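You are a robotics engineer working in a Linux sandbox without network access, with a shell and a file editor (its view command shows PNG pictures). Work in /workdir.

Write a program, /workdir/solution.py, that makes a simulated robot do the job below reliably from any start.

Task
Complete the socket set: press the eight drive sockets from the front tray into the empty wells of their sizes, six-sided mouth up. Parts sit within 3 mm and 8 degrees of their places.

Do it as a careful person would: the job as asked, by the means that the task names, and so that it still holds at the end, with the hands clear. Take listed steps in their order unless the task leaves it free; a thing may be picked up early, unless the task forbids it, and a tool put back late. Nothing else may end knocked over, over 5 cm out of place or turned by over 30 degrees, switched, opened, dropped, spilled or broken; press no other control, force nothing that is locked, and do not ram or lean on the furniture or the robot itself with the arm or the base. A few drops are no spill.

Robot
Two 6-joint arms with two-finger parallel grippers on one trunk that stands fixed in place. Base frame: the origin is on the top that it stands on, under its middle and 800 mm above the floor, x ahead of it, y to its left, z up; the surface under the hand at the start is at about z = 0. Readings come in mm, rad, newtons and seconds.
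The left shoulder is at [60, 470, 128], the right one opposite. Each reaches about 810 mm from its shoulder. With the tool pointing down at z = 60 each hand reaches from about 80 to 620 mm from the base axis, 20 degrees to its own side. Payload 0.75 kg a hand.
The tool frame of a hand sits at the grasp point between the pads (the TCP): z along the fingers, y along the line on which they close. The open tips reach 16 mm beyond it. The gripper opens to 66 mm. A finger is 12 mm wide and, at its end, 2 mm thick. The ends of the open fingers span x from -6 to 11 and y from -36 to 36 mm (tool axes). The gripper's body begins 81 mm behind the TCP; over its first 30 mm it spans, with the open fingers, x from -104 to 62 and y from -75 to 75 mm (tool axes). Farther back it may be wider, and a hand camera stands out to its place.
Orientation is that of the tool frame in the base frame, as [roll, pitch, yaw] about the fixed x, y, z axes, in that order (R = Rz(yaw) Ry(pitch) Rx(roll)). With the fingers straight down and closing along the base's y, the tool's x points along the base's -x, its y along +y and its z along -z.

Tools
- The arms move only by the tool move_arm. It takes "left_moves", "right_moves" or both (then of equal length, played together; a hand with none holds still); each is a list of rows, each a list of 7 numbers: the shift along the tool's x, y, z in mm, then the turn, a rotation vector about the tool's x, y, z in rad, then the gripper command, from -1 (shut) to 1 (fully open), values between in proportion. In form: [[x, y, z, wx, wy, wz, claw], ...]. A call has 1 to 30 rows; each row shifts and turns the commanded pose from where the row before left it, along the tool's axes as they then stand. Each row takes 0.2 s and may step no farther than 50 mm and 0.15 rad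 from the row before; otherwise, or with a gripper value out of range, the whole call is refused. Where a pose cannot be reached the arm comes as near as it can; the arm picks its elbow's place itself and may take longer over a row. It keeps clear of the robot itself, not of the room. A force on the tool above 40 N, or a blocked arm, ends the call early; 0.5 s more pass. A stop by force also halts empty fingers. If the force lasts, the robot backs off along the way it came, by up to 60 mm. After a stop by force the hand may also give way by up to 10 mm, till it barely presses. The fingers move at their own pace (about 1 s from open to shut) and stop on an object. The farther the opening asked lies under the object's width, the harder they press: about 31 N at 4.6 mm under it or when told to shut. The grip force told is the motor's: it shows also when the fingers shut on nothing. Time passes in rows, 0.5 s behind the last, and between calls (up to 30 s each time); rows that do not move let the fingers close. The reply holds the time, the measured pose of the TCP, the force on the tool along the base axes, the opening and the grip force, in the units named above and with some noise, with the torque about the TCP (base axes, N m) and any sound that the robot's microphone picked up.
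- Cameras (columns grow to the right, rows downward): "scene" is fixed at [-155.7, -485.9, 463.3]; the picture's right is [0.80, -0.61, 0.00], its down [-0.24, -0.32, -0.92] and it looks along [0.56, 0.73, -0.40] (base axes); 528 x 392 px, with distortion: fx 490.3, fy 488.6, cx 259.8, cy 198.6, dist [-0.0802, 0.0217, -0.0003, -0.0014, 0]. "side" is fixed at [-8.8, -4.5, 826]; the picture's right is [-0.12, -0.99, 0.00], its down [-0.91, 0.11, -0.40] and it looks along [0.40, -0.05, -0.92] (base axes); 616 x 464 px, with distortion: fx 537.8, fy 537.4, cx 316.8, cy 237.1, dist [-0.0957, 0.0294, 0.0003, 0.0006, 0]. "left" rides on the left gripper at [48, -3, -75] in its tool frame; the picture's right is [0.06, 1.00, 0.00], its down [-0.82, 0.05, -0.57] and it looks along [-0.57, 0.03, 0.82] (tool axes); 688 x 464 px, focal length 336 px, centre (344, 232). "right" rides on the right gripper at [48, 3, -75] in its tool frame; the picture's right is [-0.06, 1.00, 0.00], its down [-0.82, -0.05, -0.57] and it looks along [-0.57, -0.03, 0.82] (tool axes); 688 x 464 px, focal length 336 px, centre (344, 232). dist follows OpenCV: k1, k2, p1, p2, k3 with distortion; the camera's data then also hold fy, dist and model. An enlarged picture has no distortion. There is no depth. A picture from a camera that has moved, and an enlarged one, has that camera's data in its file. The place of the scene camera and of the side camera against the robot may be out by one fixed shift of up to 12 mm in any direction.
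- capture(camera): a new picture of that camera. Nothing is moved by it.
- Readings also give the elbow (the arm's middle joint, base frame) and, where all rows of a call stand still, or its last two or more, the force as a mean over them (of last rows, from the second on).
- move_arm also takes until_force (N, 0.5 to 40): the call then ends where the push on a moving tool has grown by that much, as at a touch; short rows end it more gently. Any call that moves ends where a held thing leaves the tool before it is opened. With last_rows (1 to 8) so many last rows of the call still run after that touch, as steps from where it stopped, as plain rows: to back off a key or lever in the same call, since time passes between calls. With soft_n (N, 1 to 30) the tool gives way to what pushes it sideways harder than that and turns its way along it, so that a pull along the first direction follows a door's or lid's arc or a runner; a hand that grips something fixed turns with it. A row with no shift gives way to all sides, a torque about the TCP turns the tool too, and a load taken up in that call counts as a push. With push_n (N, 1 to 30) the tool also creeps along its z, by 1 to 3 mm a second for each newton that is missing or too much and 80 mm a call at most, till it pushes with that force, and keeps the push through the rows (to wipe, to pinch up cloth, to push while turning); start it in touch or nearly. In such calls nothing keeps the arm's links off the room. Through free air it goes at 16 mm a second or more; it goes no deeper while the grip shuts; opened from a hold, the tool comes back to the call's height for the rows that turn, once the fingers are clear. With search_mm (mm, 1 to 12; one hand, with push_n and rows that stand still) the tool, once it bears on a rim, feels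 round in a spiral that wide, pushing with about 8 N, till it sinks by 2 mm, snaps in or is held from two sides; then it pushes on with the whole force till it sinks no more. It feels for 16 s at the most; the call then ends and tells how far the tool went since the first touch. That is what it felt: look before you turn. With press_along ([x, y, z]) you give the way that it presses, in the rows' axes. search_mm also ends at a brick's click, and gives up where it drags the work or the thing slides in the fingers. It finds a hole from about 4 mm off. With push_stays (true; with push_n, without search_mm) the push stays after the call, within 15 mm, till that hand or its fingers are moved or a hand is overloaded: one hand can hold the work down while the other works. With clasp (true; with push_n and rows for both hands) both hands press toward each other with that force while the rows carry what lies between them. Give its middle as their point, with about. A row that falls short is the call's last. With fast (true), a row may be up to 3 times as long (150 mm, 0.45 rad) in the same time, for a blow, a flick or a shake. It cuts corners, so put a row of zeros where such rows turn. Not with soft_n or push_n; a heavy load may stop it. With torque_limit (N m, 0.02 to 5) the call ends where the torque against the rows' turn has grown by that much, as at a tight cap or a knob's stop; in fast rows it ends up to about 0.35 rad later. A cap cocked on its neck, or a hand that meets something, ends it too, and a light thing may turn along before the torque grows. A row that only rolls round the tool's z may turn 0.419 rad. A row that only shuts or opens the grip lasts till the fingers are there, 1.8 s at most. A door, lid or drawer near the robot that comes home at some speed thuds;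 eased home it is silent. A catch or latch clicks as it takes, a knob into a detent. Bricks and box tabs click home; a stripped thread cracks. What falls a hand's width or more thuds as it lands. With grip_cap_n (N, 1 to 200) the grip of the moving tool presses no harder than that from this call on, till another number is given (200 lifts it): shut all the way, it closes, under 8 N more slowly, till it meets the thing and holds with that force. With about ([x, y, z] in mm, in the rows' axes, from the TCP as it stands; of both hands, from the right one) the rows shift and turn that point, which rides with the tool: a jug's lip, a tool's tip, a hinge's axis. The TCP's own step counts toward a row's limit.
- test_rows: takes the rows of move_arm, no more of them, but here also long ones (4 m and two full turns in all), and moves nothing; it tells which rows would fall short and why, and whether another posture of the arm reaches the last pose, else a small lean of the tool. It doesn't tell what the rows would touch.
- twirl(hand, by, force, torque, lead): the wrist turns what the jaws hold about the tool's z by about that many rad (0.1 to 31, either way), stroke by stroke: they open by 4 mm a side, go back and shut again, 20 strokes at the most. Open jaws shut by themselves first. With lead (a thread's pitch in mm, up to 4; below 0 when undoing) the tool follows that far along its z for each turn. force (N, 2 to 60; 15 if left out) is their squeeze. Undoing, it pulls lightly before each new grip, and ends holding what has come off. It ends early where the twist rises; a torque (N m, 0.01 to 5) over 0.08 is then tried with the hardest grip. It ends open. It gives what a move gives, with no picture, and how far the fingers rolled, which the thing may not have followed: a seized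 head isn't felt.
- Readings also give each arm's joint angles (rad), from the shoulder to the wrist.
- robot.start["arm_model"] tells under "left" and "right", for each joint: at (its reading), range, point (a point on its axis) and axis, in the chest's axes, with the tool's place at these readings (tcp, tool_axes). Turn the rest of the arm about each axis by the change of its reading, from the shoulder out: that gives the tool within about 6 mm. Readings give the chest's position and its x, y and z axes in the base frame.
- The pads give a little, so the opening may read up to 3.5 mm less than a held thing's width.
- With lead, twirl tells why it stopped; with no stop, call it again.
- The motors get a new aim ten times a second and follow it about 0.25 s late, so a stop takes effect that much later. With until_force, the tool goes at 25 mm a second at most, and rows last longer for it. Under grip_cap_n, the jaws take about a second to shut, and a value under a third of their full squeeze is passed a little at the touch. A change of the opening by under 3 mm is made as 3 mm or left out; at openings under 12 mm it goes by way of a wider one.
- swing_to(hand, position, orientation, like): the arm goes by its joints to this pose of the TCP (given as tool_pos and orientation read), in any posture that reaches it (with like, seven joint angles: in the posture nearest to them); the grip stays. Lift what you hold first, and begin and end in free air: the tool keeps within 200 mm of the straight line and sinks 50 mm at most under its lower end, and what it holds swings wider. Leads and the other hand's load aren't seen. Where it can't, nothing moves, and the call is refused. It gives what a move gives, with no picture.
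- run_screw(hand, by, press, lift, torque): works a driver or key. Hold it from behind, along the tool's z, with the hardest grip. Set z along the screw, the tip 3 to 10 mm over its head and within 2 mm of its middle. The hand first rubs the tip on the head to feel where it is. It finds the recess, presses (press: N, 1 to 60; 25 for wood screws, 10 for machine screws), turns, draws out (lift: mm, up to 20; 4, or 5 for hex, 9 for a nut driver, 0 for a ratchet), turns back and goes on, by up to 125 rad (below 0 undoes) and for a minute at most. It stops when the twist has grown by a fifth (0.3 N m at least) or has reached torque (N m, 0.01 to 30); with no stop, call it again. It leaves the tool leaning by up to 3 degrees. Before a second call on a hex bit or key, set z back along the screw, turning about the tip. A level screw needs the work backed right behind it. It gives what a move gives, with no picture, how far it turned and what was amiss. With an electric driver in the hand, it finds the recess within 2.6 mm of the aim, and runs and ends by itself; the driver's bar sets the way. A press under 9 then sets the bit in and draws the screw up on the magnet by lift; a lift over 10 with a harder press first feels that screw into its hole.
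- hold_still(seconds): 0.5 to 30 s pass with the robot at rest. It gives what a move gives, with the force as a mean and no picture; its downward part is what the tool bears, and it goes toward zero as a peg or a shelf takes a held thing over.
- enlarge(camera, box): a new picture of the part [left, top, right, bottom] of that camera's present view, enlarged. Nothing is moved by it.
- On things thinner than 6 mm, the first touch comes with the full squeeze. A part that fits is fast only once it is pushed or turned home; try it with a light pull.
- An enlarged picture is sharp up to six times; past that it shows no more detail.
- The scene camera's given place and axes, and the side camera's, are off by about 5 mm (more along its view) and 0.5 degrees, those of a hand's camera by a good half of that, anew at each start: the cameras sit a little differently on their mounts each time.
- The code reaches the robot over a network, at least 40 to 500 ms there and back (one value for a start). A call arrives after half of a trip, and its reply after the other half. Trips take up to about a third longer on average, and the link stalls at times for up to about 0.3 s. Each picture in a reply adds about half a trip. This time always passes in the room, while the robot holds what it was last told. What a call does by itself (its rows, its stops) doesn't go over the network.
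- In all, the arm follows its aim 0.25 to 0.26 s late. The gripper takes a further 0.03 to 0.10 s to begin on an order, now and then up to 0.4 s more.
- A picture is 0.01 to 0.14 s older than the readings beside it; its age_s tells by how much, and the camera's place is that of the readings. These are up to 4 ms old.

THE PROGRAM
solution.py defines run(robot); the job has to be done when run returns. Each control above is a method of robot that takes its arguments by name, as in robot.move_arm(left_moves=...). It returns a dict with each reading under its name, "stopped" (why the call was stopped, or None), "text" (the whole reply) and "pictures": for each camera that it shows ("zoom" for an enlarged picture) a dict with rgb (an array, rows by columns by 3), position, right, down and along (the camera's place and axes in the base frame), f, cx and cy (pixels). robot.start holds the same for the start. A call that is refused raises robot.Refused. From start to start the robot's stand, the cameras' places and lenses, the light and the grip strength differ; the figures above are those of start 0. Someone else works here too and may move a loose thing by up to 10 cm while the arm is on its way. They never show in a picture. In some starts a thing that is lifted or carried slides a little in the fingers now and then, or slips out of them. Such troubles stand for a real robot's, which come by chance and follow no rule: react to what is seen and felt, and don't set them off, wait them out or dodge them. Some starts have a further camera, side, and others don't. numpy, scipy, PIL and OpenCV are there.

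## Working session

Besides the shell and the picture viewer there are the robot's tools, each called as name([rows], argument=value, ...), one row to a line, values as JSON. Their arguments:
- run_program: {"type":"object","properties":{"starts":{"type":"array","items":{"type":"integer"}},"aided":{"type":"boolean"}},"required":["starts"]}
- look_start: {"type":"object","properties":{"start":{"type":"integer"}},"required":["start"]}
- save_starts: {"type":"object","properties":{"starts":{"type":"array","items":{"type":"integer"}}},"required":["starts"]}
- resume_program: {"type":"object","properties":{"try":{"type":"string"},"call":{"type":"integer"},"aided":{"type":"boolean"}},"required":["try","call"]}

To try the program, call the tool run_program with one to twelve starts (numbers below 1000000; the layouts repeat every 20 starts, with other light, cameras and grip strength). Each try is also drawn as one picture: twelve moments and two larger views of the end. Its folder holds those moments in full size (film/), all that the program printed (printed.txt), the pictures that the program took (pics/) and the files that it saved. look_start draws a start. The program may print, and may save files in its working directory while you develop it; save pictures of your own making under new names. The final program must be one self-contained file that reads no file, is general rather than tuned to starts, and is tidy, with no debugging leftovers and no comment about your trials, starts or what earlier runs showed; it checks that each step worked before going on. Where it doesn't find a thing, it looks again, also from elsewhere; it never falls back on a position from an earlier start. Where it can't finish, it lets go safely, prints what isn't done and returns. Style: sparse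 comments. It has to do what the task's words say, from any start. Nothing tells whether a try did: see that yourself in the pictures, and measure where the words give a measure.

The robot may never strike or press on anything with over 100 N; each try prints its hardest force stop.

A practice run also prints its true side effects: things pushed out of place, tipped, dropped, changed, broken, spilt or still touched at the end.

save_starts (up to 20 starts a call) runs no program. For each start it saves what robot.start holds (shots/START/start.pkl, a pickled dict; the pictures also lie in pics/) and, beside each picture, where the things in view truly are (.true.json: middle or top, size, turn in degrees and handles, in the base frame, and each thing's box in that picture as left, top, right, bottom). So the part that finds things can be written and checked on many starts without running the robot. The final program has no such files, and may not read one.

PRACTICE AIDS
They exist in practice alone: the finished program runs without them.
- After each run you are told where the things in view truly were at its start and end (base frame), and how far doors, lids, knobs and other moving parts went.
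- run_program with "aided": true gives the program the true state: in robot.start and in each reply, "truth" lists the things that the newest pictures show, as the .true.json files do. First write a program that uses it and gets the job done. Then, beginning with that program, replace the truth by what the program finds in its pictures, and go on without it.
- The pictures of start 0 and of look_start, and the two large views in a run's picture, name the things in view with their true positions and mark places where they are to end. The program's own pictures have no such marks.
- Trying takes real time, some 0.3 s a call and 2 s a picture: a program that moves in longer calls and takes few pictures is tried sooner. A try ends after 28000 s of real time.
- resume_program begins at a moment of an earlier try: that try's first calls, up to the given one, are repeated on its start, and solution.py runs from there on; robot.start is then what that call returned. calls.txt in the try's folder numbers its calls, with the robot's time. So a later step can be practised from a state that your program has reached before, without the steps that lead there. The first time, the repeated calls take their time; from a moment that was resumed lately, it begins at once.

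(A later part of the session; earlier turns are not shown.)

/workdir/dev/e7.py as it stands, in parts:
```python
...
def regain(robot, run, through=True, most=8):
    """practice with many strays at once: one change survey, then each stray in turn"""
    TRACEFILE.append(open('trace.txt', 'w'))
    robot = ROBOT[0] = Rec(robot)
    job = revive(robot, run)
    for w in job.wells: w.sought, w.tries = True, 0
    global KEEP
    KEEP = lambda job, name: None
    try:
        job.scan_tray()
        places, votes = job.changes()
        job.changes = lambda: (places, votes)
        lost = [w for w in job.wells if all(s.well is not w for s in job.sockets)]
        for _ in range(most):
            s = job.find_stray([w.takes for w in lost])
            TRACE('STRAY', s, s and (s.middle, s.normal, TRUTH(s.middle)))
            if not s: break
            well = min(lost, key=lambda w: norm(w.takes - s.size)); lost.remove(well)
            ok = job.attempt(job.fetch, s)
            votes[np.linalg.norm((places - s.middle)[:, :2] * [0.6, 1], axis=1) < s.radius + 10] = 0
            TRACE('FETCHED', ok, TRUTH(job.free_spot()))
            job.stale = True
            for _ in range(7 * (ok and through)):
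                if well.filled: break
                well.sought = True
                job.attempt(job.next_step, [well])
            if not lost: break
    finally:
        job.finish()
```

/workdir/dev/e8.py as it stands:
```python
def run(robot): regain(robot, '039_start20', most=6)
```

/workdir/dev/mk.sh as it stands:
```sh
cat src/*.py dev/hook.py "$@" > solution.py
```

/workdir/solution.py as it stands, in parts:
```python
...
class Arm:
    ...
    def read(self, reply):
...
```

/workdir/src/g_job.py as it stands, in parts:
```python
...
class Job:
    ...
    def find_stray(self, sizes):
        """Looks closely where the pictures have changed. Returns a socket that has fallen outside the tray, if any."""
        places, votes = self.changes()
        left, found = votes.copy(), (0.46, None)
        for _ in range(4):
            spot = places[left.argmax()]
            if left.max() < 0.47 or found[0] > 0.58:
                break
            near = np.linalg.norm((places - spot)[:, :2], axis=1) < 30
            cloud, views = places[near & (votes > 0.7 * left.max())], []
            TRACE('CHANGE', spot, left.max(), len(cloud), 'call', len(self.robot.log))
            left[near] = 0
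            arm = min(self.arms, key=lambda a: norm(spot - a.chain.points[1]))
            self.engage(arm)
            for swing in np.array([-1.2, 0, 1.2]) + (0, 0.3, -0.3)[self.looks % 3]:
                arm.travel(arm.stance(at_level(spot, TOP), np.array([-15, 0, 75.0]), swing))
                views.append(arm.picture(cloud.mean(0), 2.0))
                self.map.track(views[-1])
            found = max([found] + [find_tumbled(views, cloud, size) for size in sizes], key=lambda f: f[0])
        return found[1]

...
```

View /workdir/v/a.png

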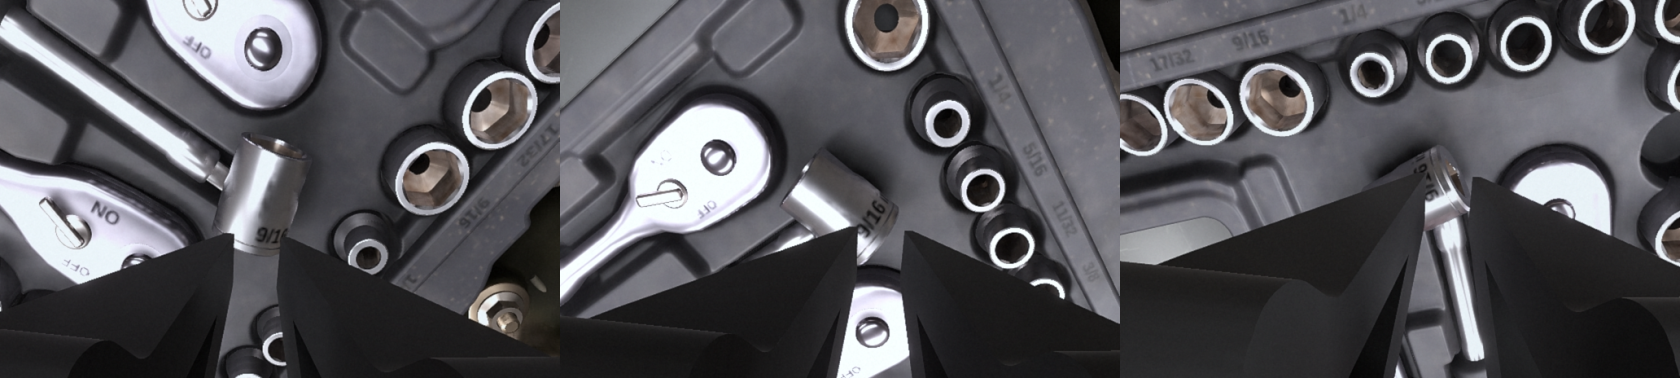

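```bash
cd /workdir && sed -i 's/votes.copy(), (0.46, None)/votes.copy(), (0.43, None)/' src/g_job.py && sed -i 's/^            s = job.find_stray(\[w.takes for w in lost\])/            for a in job.arms: job.open_up(a)\n&/' dev/e7.py && sed -i "s/^            TRACE('FETCHED', ok, TRUTH(job.free_spot()))/&\n            if ok and not through: job.sockets.append(Socket((14, 30), job.free_spot() + 30 * UP, mark=Mark(job.free_spot(), 13)))/" dev/e7.py && echo "def run(robot): regain(robot, '041_start24', through=False, most=5)" > dev/e8.py && sh dev/mk.sh dev/e7.py dev/e8.py && python -c "
import ast; ast.parse(open('solution.py').read())"
```

```text
(no output)
```

resume_program(try="041_start24", call=418, aided=true)

```text
start 24: the program crashed; ended at 690 s after 17 calls; force stops 0; side effects: none; picture: runs/044_start24/film.png
truly, at the start (base frame, mm): three-eighths drive socket middle [261.0, 58.0, 23.0], turned -90.0 degrees; three-eighths drive socket middle [260.0, -114.0, 23.0], turned -90.0 degrees; three-eighths drive socket middle [260.0, -28.0, 23.0], turned 83.0 degrees; three-eighths drive socket middle [279.0, 101.0, 21.0], turned 83.0 degrees; three-eighths drive socket middle [260.0, -200.0, 21.0], turned 78.0 degrees; three-eighths drive socket middle [278.0, -71.0, 21.0], turned 87.0 degrees; quarter drive socket middle [279.0, 15.0, 20.0], turned 80.0 degrees; quarter drive socket middle [270.0, -166.0, 20.0], turned -9.0 degrees; small ratchet reversing lever middle [351.0, 94.0, 36.0], turned to -24.0 degrees (shut -24.0, open 24.0); small ratchet release button middle [352.0, 113.0, 36.0], slid to -0.0 (shut 0.0, open 2.0); small ratchet middle [352.0, 52.0, 30.0], turned -90.0 degrees; large ratchet reversing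 lever middle [419.0, 92.0, 36.0], turned to -24.0 degrees (shut -24.0, open 24.0); large ratchet release button middle [421.0, 116.0, 36.0], slid to -0.0 (shut 0.0, open 2.0); quarter drive socket middle [329.0, 170.0, 26.0], turned -42.0 degrees; quarter drive socket middle [351.0, 168.0, 26.0], turned 150.0 degrees; quarter drive socket middle [310.0, 170.0, 26.0], turned 89.0 degrees
truly, at the end (base frame, mm): three-eighths drive socket middle [368.0, 13.0, 46.0], turned -131.0 degrees; three-eighths drive socket middle [405.0, -12.0, 45.0], turned -63.0 degrees; three-eighths drive socket middle [416.0, -83.0, 35.0], turned 65.0 degrees; three-eighths drive socket middle [262.0, 99.0, 18.0], turned -102.0 degrees; three-eighths drive socket middle [324.0, -396.0, 10.0], turned 36.0 degrees; three-eighths drive socket middle [371.0, 44.0, 48.0], turned 122.0 degrees; quarter drive socket middle [284.0, -131.0, 15.0], turned 162.0 degrees; quarter drive socket middle [352.0, -147.0, 40.0], turned 59.0 degrees; quarter drive socket middle [259.0, -268.0, 26.0], turned -12.0 degrees; quarter drive socket middle [292.0, -268.0, 26.0], turned 153.0 degrees; quarter drive socket middle [244.0, -268.0, 26.0], turned 159.0 degrees; quarter drive socket middle [310.0, -268.0, 26.0], turned 87.0 degrees; quarter drive socket middle [229.0, -268.0, 26.0], turned -173.0 degrees; quarter drive socket middle [329.0, -268.0, 26.0], turned -115.0 degrees; quarter drive socket middle [214.0, -268.0, 26.0], turned -21.0 degrees; quarter drive socket middle [350.0, -268.0, 26.0], turned 6.0 degrees
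truly, parts that move: small ratchet reversing lever turns from -24 (shut) to 24 (open) degrees: -24 at the start, -24 to -24 on the way, -24 at the end; small ratchet release button slides from 0 (shut) to 2 (open) mm: -0 at the start, -0 to -0 on the way, -0 at the end; large ratchet reversing lever turns from -24 (shut) to 24 (open) degrees: -24 at the start, -24 to -24 on the way, -24 at the end; large ratchet release button slides from 0 (shut) to 2 (open) mm: -0 at the start, -0 to -0 on the way, -0 at the end; first side latch turns from 0 (shut) to 80 (open) degrees: 55.1 at the start, 55.1 to 55.1 on the way, 55.1 at the end
not done: 8 of the 8 sockets are not seated
Traceback (most recent call last):
  File "solution.py", line 1794, in run
    def run(robot): regain(robot, '041_start24', through=False, most=5)
                    ~~~~~~^^^^^^^^^^^^^^^^^^^^^^^^^^^^^^^^^^^^^^^^^^^^^
  File "solution.py", line 1772, in regain
    job.scan_tray()
    ~~~~~~~~~~~~~^^
  File "solution.py", line 1240, in scan_tray
    for view in self.overhead(self.arms, (150, 85, 20)):
                ~~~~~~~~~~~~~^^^^^^^^^^^^^^^^^^^^^^^^^^
  File "solution.py", line 1229, in overhead
    arm.travel((p, R))
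    ~~~~~~~~~~^^^^^^^^
  File "solution.py", line 495, in travel
    self.play(aims, rest=1)
    ~~~~~~~~~^^^^^^^^^^^^^^
  File "solution.py", line 477, in play
    raise Trouble('a move fell short: %s' % (self.reply['stopped'] or 'out of reach'))
<run_path>.Trouble: a move fell short: out of reach
```

View /workdir/runs/044_start24/film.png

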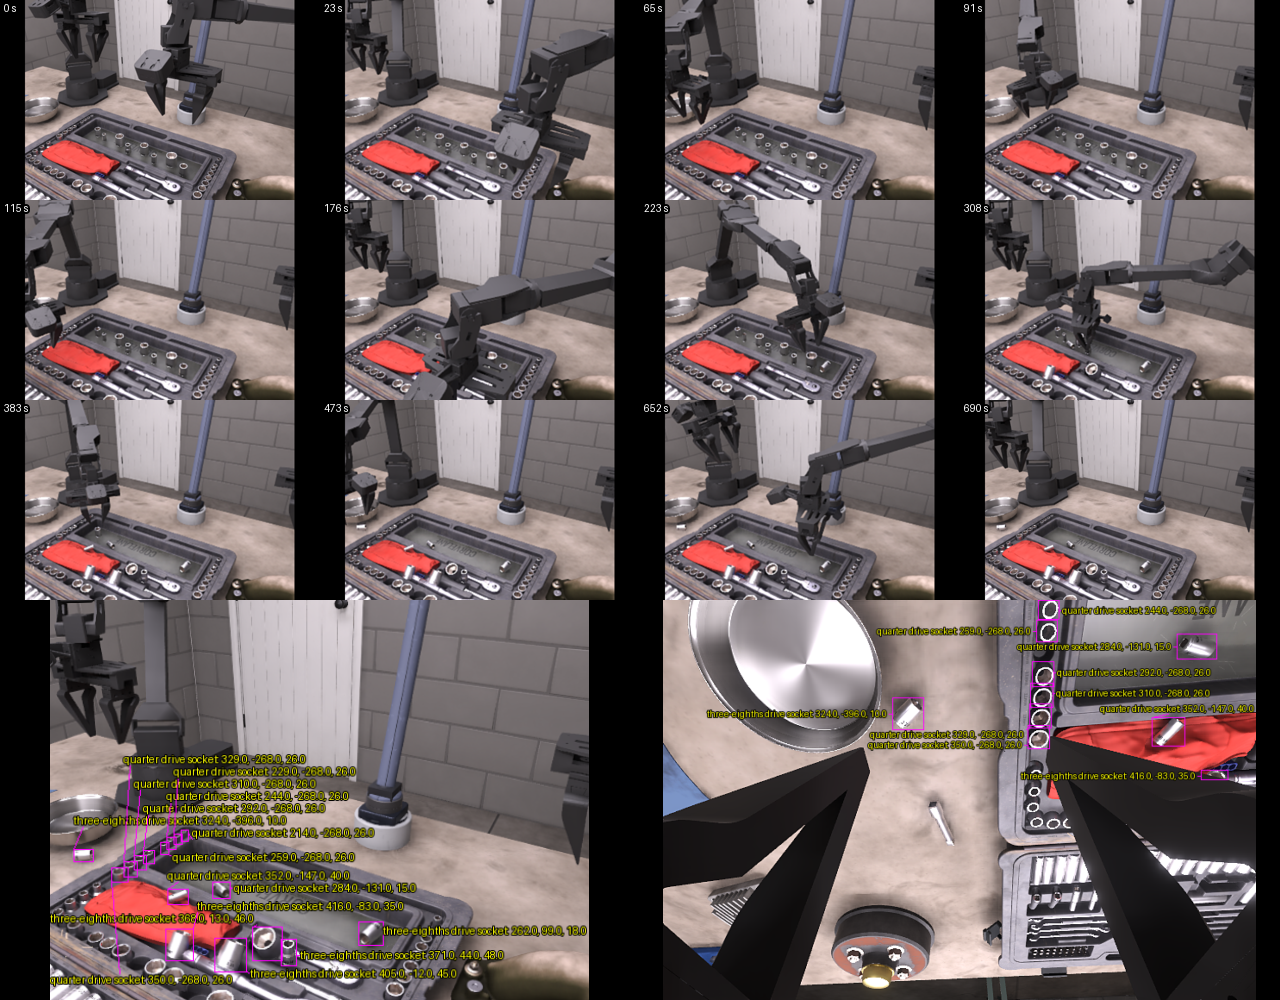

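```bash
cd /workdir && cat runs/044_start24/trace.txt | cut -c1-200; diff <(head -418 runs/044_start24/calls.txt) runs/041_start24/calls.txt | head -12; sed -n '236,241p' runs/044_start24/calls.txt;  sed -n '236,241p' runs/041_start24/calls.txt
```

```text
   overhead left 150 0 [0.9  0.38 1.35 0.23 1.61 0.88]
   overhead left 85 0 [0.97 0.58 1.02 0.25 1.73 0.98]
   overhead left 20 25 [1.   0.68 0.84 0.33 1.67 1.  ]
   overhead right 150 0 [0.5  0.31 1.34 0.48 1.5  1.94]
239,418c239,418
< 239 397.0 s move_arm
< 240 400.6 s move_arm
< 241 404.8 s move_arm
< 242 405.6 s move_arm
< 243 405.8 s capture
< 244 408.1 s move_arm
< 245 409.0 s move_arm
< 246 409.1 s capture
< 247 411.8 s move_arm
< 248 412.8 s move_arm
< 249 412.9 s capture
236 391.8 s move_arm
237 393.2 s move_arm
238 393.3 s enlarge
239 397.0 s move_arm
240 400.6 s move_arm
241 404.8 s move_arm
236 391.8 s move_arm
237 393.2 s move_arm
238 393.3 s enlarge
239 395.3 s move_arm
240 398.8 s move_arm
241 403.1 s move_arm
```

```bash
cd /workdir && sed -i "s/^    for w in job.wells: w.sought, w.tries = True, 0/&\n    for a in job.arms:\n        q = a.q; a.read(robot.start)\n        if np.abs(a.q - q).max() > 0.02: a.resync(); TRACE('resynced', a.side)/" dev/e7.py && echo "def run(robot): regain(robot, '041_start24', through=False, most=6)" > dev/e8.py && sh dev/mk.sh dev/e7.py dev/e8.py && python -c "
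import ast; ast.parse(open('solution.py').read())"
```

```text
(no output)
```

resume_program(try="041_start24", call=418, aided=true)

```text
start 24: the program ran to its end; ended at 1599 s after 472 calls; force stops 0; side effects: none; picture: runs/045_start24/film.png
truly, at the start (base frame, mm): three-eighths drive socket middle [261.0, 58.0, 23.0], turned -90.0 degrees; three-eighths drive socket middle [260.0, -114.0, 23.0], turned -90.0 degrees; three-eighths drive socket middle [260.0, -28.0, 23.0], turned 83.0 degrees; three-eighths drive socket middle [279.0, 101.0, 21.0], turned 83.0 degrees; three-eighths drive socket middle [260.0, -200.0, 21.0], turned 78.0 degrees; three-eighths drive socket middle [278.0, -71.0, 21.0], turned 87.0 degrees; quarter drive socket middle [279.0, 15.0, 20.0], turned 80.0 degrees; quarter drive socket middle [270.0, -166.0, 20.0], turned -9.0 degrees; small ratchet reversing lever middle [351.0, 94.0, 36.0], turned to -24.0 degrees (shut -24.0, open 24.0); small ratchet release button middle [352.0, 113.0, 36.0], slid to -0.0 (shut 0.0, open 2.0); small ratchet middle [352.0, 52.0, 30.0], turned -90.0 degrees; large ratchet reversing lever middle [419.0, 92.0, 36.0], turned to -24.0 degrees (shut -24.0, open 24.0); large ratchet release button middle [421.0, 116.0, 36.0], slid to -0.0 (shut 0.0, open 2.0); quarter drive socket middle [329.0, 170.0, 26.0], turned -42.0 degrees; quarter drive socket middle [351.0, 168.0, 26.0], turned 150.0 degrees; quarter drive socket middle [310.0, 170.0, 26.0], turned 89.0 degrees
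truly, at the end (base frame, mm): three-eighths drive socket middle [276.0, -48.0, 23.0], turned 136.0 degrees; three-eighths drive socket middle [277.0, 19.0, 23.0], turned 40.0 degrees; three-eighths drive socket middle [416.0, -83.0, 36.0], turned 63.0 degrees; three-eighths drive socket middle [262.0, 99.0, 18.0], turned -102.0 degrees; three-eighths drive socket middle [324.0, -396.0, 10.0], turned 36.0 degrees; three-eighths drive socket middle [272.0, -155.0, 21.0], turned 113.0 degrees; quarter drive socket middle [284.0, -131.0, 15.0], turned 162.0 degrees; quarter drive socket middle [276.0, -100.0, 14.0], turned 177.0 degrees; quarter drive socket middle [292.0, -268.0, 26.0], turned 153.0 degrees; quarter drive socket middle [259.0, -268.0, 26.0], turned -12.0 degrees; quarter drive socket middle [244.0, -268.0, 26.0], turned 159.0 degrees; quarter drive socket middle [310.0, -268.0, 26.0], turned 87.0 degrees; quarter drive socket middle [229.0, -268.0, 26.0], turned -173.0 degrees; quarter drive socket middle [329.0, -268.0, 26.0], turned -115.0 degrees; quarter drive socket middle [214.0, -268.0, 26.0], turned -21.0 degrees; quarter drive socket middle [350.0, -268.0, 26.0], turned 6.0 degrees
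truly, parts that move: small ratchet reversing lever turns from -24 (shut) to 24 (open) degrees: -24 at the start, -24 to -24 on the way, -24 at the end; small ratchet release button slides from 0 (shut) to 2 (open) mm: -0 at the start, -0 to -0 on the way, -0 at the end; large ratchet reversing lever turns from -24 (shut) to 24 (open) degrees: -24 at the start, -24 to -24 on the way, -24 at the end; large ratchet release button slides from 0 (shut) to 2 (open) mm: -0 at the start, -0 to -0 on the way, -0 at the end
a move fell short: stopped in row 5 (right hand): the held thing left the tool; the commanded pose is now the measured one
the fingers did not get down beside a fallen socket
not done: 8 of the 8 sockets are not seated
```

```bash
cd /workdir && grep '^TAKE\|^STRAY\|^TROUBLE\|^CHANGE\|gripped\|^PICK\|^STAND\|^lying\|blocked\|^FETCHED\|tumbled.*score 0.[5-9]\|  TRY\|resynced' runs/045_start24/trace.txt | cut -c1-190; grep -B4 blocked runs/045_start24/trace.txt | cut -c1-120 | tail -32
```

```text
resynced right
CHANGE [413.73  -8.92  31.6 ] 0.8033128897157248 582 call 68
   tumbled [11.4 30.1] [414.54  -9.15  44.76] [-0.73 -0.02  0.68] score 0.50
   tumbled [12.6 30.1] [413.65  -9.31  43.4 ] [-0.71  0.04  0.7 ] score 0.51
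CHANGE [373.73  11.08  39.6 ] 0.7892177275200194 812 call 78
   tumbled [ 5.9 25.1] [381.38  42.88  51.81] [-0.16  0.26  0.95] score 0.54
   tumbled [14.2 30.1] [377.06  15.07  45.98] [0.44 0.   0.9 ] score 0.65
   tumbled [12.6 30.1] [376.17  14.91  48.32] [0.46 0.03 0.89] score 0.53
STRAY the socket of 28 x 30 mm (array([377.06,  15.07,  45.98]), array([0.44, 0.  , 0.9 ]), ([368.0, 13.0, 46.0], 27, 30.0))
TAKE left [377.06  15.07  44.57] [-0.05  1.    0.  ] [ 0.  0. -1.] 29.0 14 merit 30.8 call 88
   gripped 27.6 [ 0.14  0.52 -0.35]
FETCHED True ([276.0, -48.0, 23.0], 0, 30.0)
CHANGE [413.73  -8.92  31.6 ] 0.8033128897157248 394 call 119
CHANGE [429.73 -80.92  35.6 ] 0.7505660495649886 371 call 129
   tumbled [11.4 30.1] [425.73 -81.19  35.45] [-0.62 -0.    0.78] score 0.61
STRAY the socket of 23 x 30 mm (array([425.73, -81.19,  35.45]), array([-0.62, -0.  ,  0.78]), ([416.0, -83.0, 35.0], 38, 24.0))
TAKE right [420.13 -81.23  40.69] [-0.03  1.    0.  ] [ 0.  0. -1.] 23.2 14 merit 28.9 call 138
   gripped 21.8 [-0.3  -0.47  0.94]
TROUBLE a move fell short: stopped in row 5 (right hand): the held thing left the tool; the commanded pose is now the measured one call 154
FETCHED False ([284.0, -131.0, 15.0], 90, 14.0)
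CHANGE [413.73  -8.92  31.6 ] 0.8033128897157248 394 call 154
CHANGE [ 369.73 -140.92   27.6 ] 0.7368732181721978 193 call 163
   tumbled [ 5.9 25.1] [ 361.46 -144.39   39.92] [-0.86  0.5   0.09] score 0.67
STRAY the socket of 12 x 25 mm (array([ 361.46, -144.39,   39.92]), array([-0.86,  0.5 ,  0.09]), ([352.0, -147.0, 40.0], 85, 12.0))
TAKE right [ 361.46 -144.39   35.29] [0.52 0.85 0.  ] [ 0.  0. -1.] 12.5 14 merit 27.1 call 172
   gripped 10.9 [-0.47  0.19 -0.43]
FETCHED True ([276.0, -100.0, 14.0], 90, 12.0)
CHANGE [413.73  -8.92  31.6 ] 0.8033128897157248 394 call 209
CHANGE [389.73  39.08  35.6 ] 0.698830469628105 222 call 218
   tumbled [ 7.1 27.2] [378.78  52.29  47.08] [0.02 0.03 1.  ] score 0.52
   tumbled [ 7.1 25.1] [378.18  52.57  48.88] [ 0.06 -0.    1.  ] score 0.50
CHANGE [381.73 -12.92  55.6 ] 0.6624576536894603 282 call 228
   tumbled [12.6 30.1] [413.91  -9.81  43.99] [-0.69  0.    0.72] score 0.57
CHANGE [ 549.73 -144.92   35.6 ] 0.5846853549428856 235 call 239
   tumbled [ 9.1 27. ] [ 539.8  -164.83   34.47] [ 0.98 -0.01  0.18] score 0.53
   tumbled [ 7.1 27.2] [ 545.32 -125.52   30.82] [ 0.97 -0.1   0.24] score 0.52
   tumbled [ 9.8 27. ] [ 540.16 -122.57   33.04] [ 0.98 -0.01  0.22] score 0.54
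   tumbled [ 7.1 25.1] [ 544.27 -125.56   30.91] [ 0.96 -0.09  0.27] score 0.53
STRAY the socket of 25 x 30 mm (array([413.91,  -9.81,  43.99]), array([-0.69,  0.  ,  0.72]), ([405.0, -12.0, 45.0], 45, 27.0))
TAKE right [413.98  -9.7   41.88] [0.07 1.   0.05] [ 0.04  0.05 -1.  ] 25.3 14 merit 31.0 call 248
   gripped 25.9 [-1.17 -0.99 -2.4 ]
FETCHED True ([277.0, 19.0, 23.0], 0, 27.0)
CHANGE [389.73  39.08  35.6 ] 0.698830469628105 222 call 280
   tumbled [ 7.1 27.2] [378.77  54.15  47.84] [ 0.01 -0.08  1.  ] score 0.54
   tumbled [ 7.1 25.1] [379.34  52.13  47.93] [-0.    0.01  1.  ] score 0.52
CHANGE [ 549.73 -144.92   35.6 ] 0.5846853549428856 235 call 290
   tumbled [ 9.1 27. ] [ 540.18 -144.41   33.84] [ 0.98 -0.02  0.21] score 0.53
   tumbled [ 7.1 27.2] [ 545.1  -125.25   32.58] [ 0.97 -0.07  0.25] score 0.52
   tumbled [ 9.8 27. ] [ 539.97 -121.94   33.73] [ 0.98 -0.03  0.21] score 0.53
   tumbled [ 7.1 25.1] [ 544.01 -125.16   30.36] [ 0.98 -0.07  0.19] score 0.54
CHANGE [ 309.73 -340.92   55.6 ] 0.5740201815029368 27 call 301
CHANGE [377.73 -16.92  51.6 ] 0.569571160444543 30 call 310
STRAY the socket of 14 x 27 mm (array([378.77,  54.15,  47.84]), array([ 0.01, -0.08,  1.  ]), ([370.0, 51.0, 48.0], 0, 17.0))
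TAKE right [378.91  54.38  46.86] [-0.74  0.67  0.05] [ 0.14  0.23 -0.96] 14.4 14 merit 31.2 call 320
   gripped 15.3 [-0.02  0.1   0.39]
FETCHED True ([272.0, -155.0, 21.0], 0, 17.0)
CHANGE [393.73  39.08  27.6 ] 0.669194437566936 8 call 354
CHANGE [361.73  39.08  55.6 ] 0.6393102455876001 39 call 364
CHANGE [ 549.73 -144.92   35.6 ] 0.5846853549428856 235 call 373
   tumbled [ 9.1 27. ] [ 540.24 -164.41   34.46] [ 0.98 -0.01  0.2 ] score 0.53
   tumbled [ 9.8 27. ] [ 540.31 -121.97   33.87] [ 0.98 -0.05  0.19] score 0.54
   tumbled [ 7.1 25.1] [ 544.5  -125.12   31.94] [ 0.95 -0.06  0.29] score 0.53
CHANGE [ 309.73 -340.92   55.6 ] 0.5740201815029368 27 call 384
STRAY the socket of 20 x 27 mm (array([ 540.31, -121.97,   33.87]), array([ 0.98, -0.05,  0.19]), ([416.0, -83.0, 36.0], 31, 24.0))
TAKE right [ 540.92 -121.53   29.71] [-0.02  0.99  0.1 ] [ 0.15  0.1  -0.98] 20.9 14 merit 23.7 call 393
   blocked [0.7  1.58 9.76]
TAKE right [ 544.9  -121.72   30.5 ] [-0.02  0.99  0.1 ] [ 0.15  0.1  -0.98] 20.9 14 merit 23.2 call 411
   blocked [2.37 0.72 9.79]
TAKE right [ 548.88 -121.9    31.29] [-0.02  0.99  0.1 ] [ 0.15  0.1  -0.98] 20.9 14 merit 22.8 call 427
   blocked [1.4  0.3  8.72]
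TAKE right [ 536.95 -121.35   28.93] [-0.02  0.99  0.1 ] [ 0.15  0.1  -0.98] 20.9 14 merit 22.3 call 441
   blocked [ 0.64  2.72 10.35]
TAKE right [ 540.92 -121.53   29.71] [-0.99  0.06 -0.14] [ 0.15  0.1  -0.98] 28.1 14 merit 21.5 call 456
   blocked [ 0.89  0.83 12.91]
TROUBLE the fingers did not get down beside a fallen socket call 470
FETCHED False ([277.0, 19.0, 23.0], 0, 27.0)
      z 40.2 off [0.9 1.1] rub 1.2 [-6.  -3.2  3.2] [  6.   3.  24.  -7. -14.  -2.]
      z 39.8 off [0.9 1.6] rub 1.2 [-4.7 -3.3  3.5] [  6.   5.  29. -10. -15.  -2.]
      z 39.7 off [0.9 1.5] rub 1.2 [-2.8 -1.1  5.1] [  3.  10.  29.  -5. -13.  -2.]
      z 39.5 off [0.7 1.6] rub 1.2 [-2.5 -0.6  7.2] [  3.  14.  29.  -7. -11.  -1.]
   blocked [0.7  1.58 9.76]
--
      z 40.5 off [-0.4 -0.4] rub 1.1 [-6.8 -4.5  2.1] [  2.  -4.  27.  -4. -28.  -1.]
      z 40.3 off [0.4 1. ] rub 1.1 [-6.8 -4.3  4.7] [  2.  -0.  28.  -6. -26.  -1.]
      z 40.3 off [2.4 2.5] rub 1.1 [0.  1.3 4.7] [  2.   5.  27.  -8. -12.  -1.]
      z 40.3 off [2.4 0.7] rub 1.1 [-4.8 -2.9  6.5] [  2.  10.  29.  -5. -11.   0.]
   blocked [2.37 0.72 9.79]
--
      z 40.6 off [-1.6 -0.3] rub 1.5 [-8.4 -6.3 -0.8] [  3. -14.  34. -10. -26.  -4.]
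      z 40.6 off [1.4 0.4] rub 1.5 [-1.  -0.6  2.7] [  3.  -5.  33.  -6. -18.  -3.]
      z 40.2 off [1.5 0.3] rub 1.5 [-4.7 -2.2  4.1] [  3.  -1.  34.  -4. -17.  -4.]
      z 40.0 off [1.4 0.3] rub 1.5 [0.9 2.1 8.3] [  3.   3.  36.  -3. -17.  -3.]
   blocked [1.4  0.3  8.72]
--
      z 40.4 off [-0.1  0.1] rub 1.8 [-5.5 -3.6  0.7] [  8.  -6.  25.  -2. -18.  -3.]
      z 40.2 off [-0.1  1.2] rub 1.8 [-5.5 -2.9  2.8] [  6.  -2.  27.  -2. -19.  -3.]
      z 39.5 off [0.7 2.2] rub 1.8 [-4.3 -2.1  4.2] [  6.   1.  27.  -7. -13.  -2.]
      z 39.3 off [0.6 2.7] rub 1.8 [-0.8  0.9  7.2] [  5.   5.  29. -11. -11.  -2.]
   blocked [ 0.64  2.72 10.35]
--
      z 42.2 off [0.1 0.2] rub 1.5 [-6.4 -4.5  0.7] [  5. -10.  25.  -7. -23.  -0.]
      z 42.7 off [0.7 0.7] rub 1.5 [-4.  -2.4  4.9] [  5.  -4.  25.  -7. -20.  -0.]
      z 42.6 off [0.9 0.8] rub 1.5 [-6.  -5.5  5.9] [  5.   1.  25.  -8. -20.  -0.]
      z 42.6 off [0.9 0.8] rub 1.5 [-9.  -5.9  6.8] [  5.   6.  25.  -8. -18.  -0.]
   blocked [ 0.89  0.83 12.91]
```

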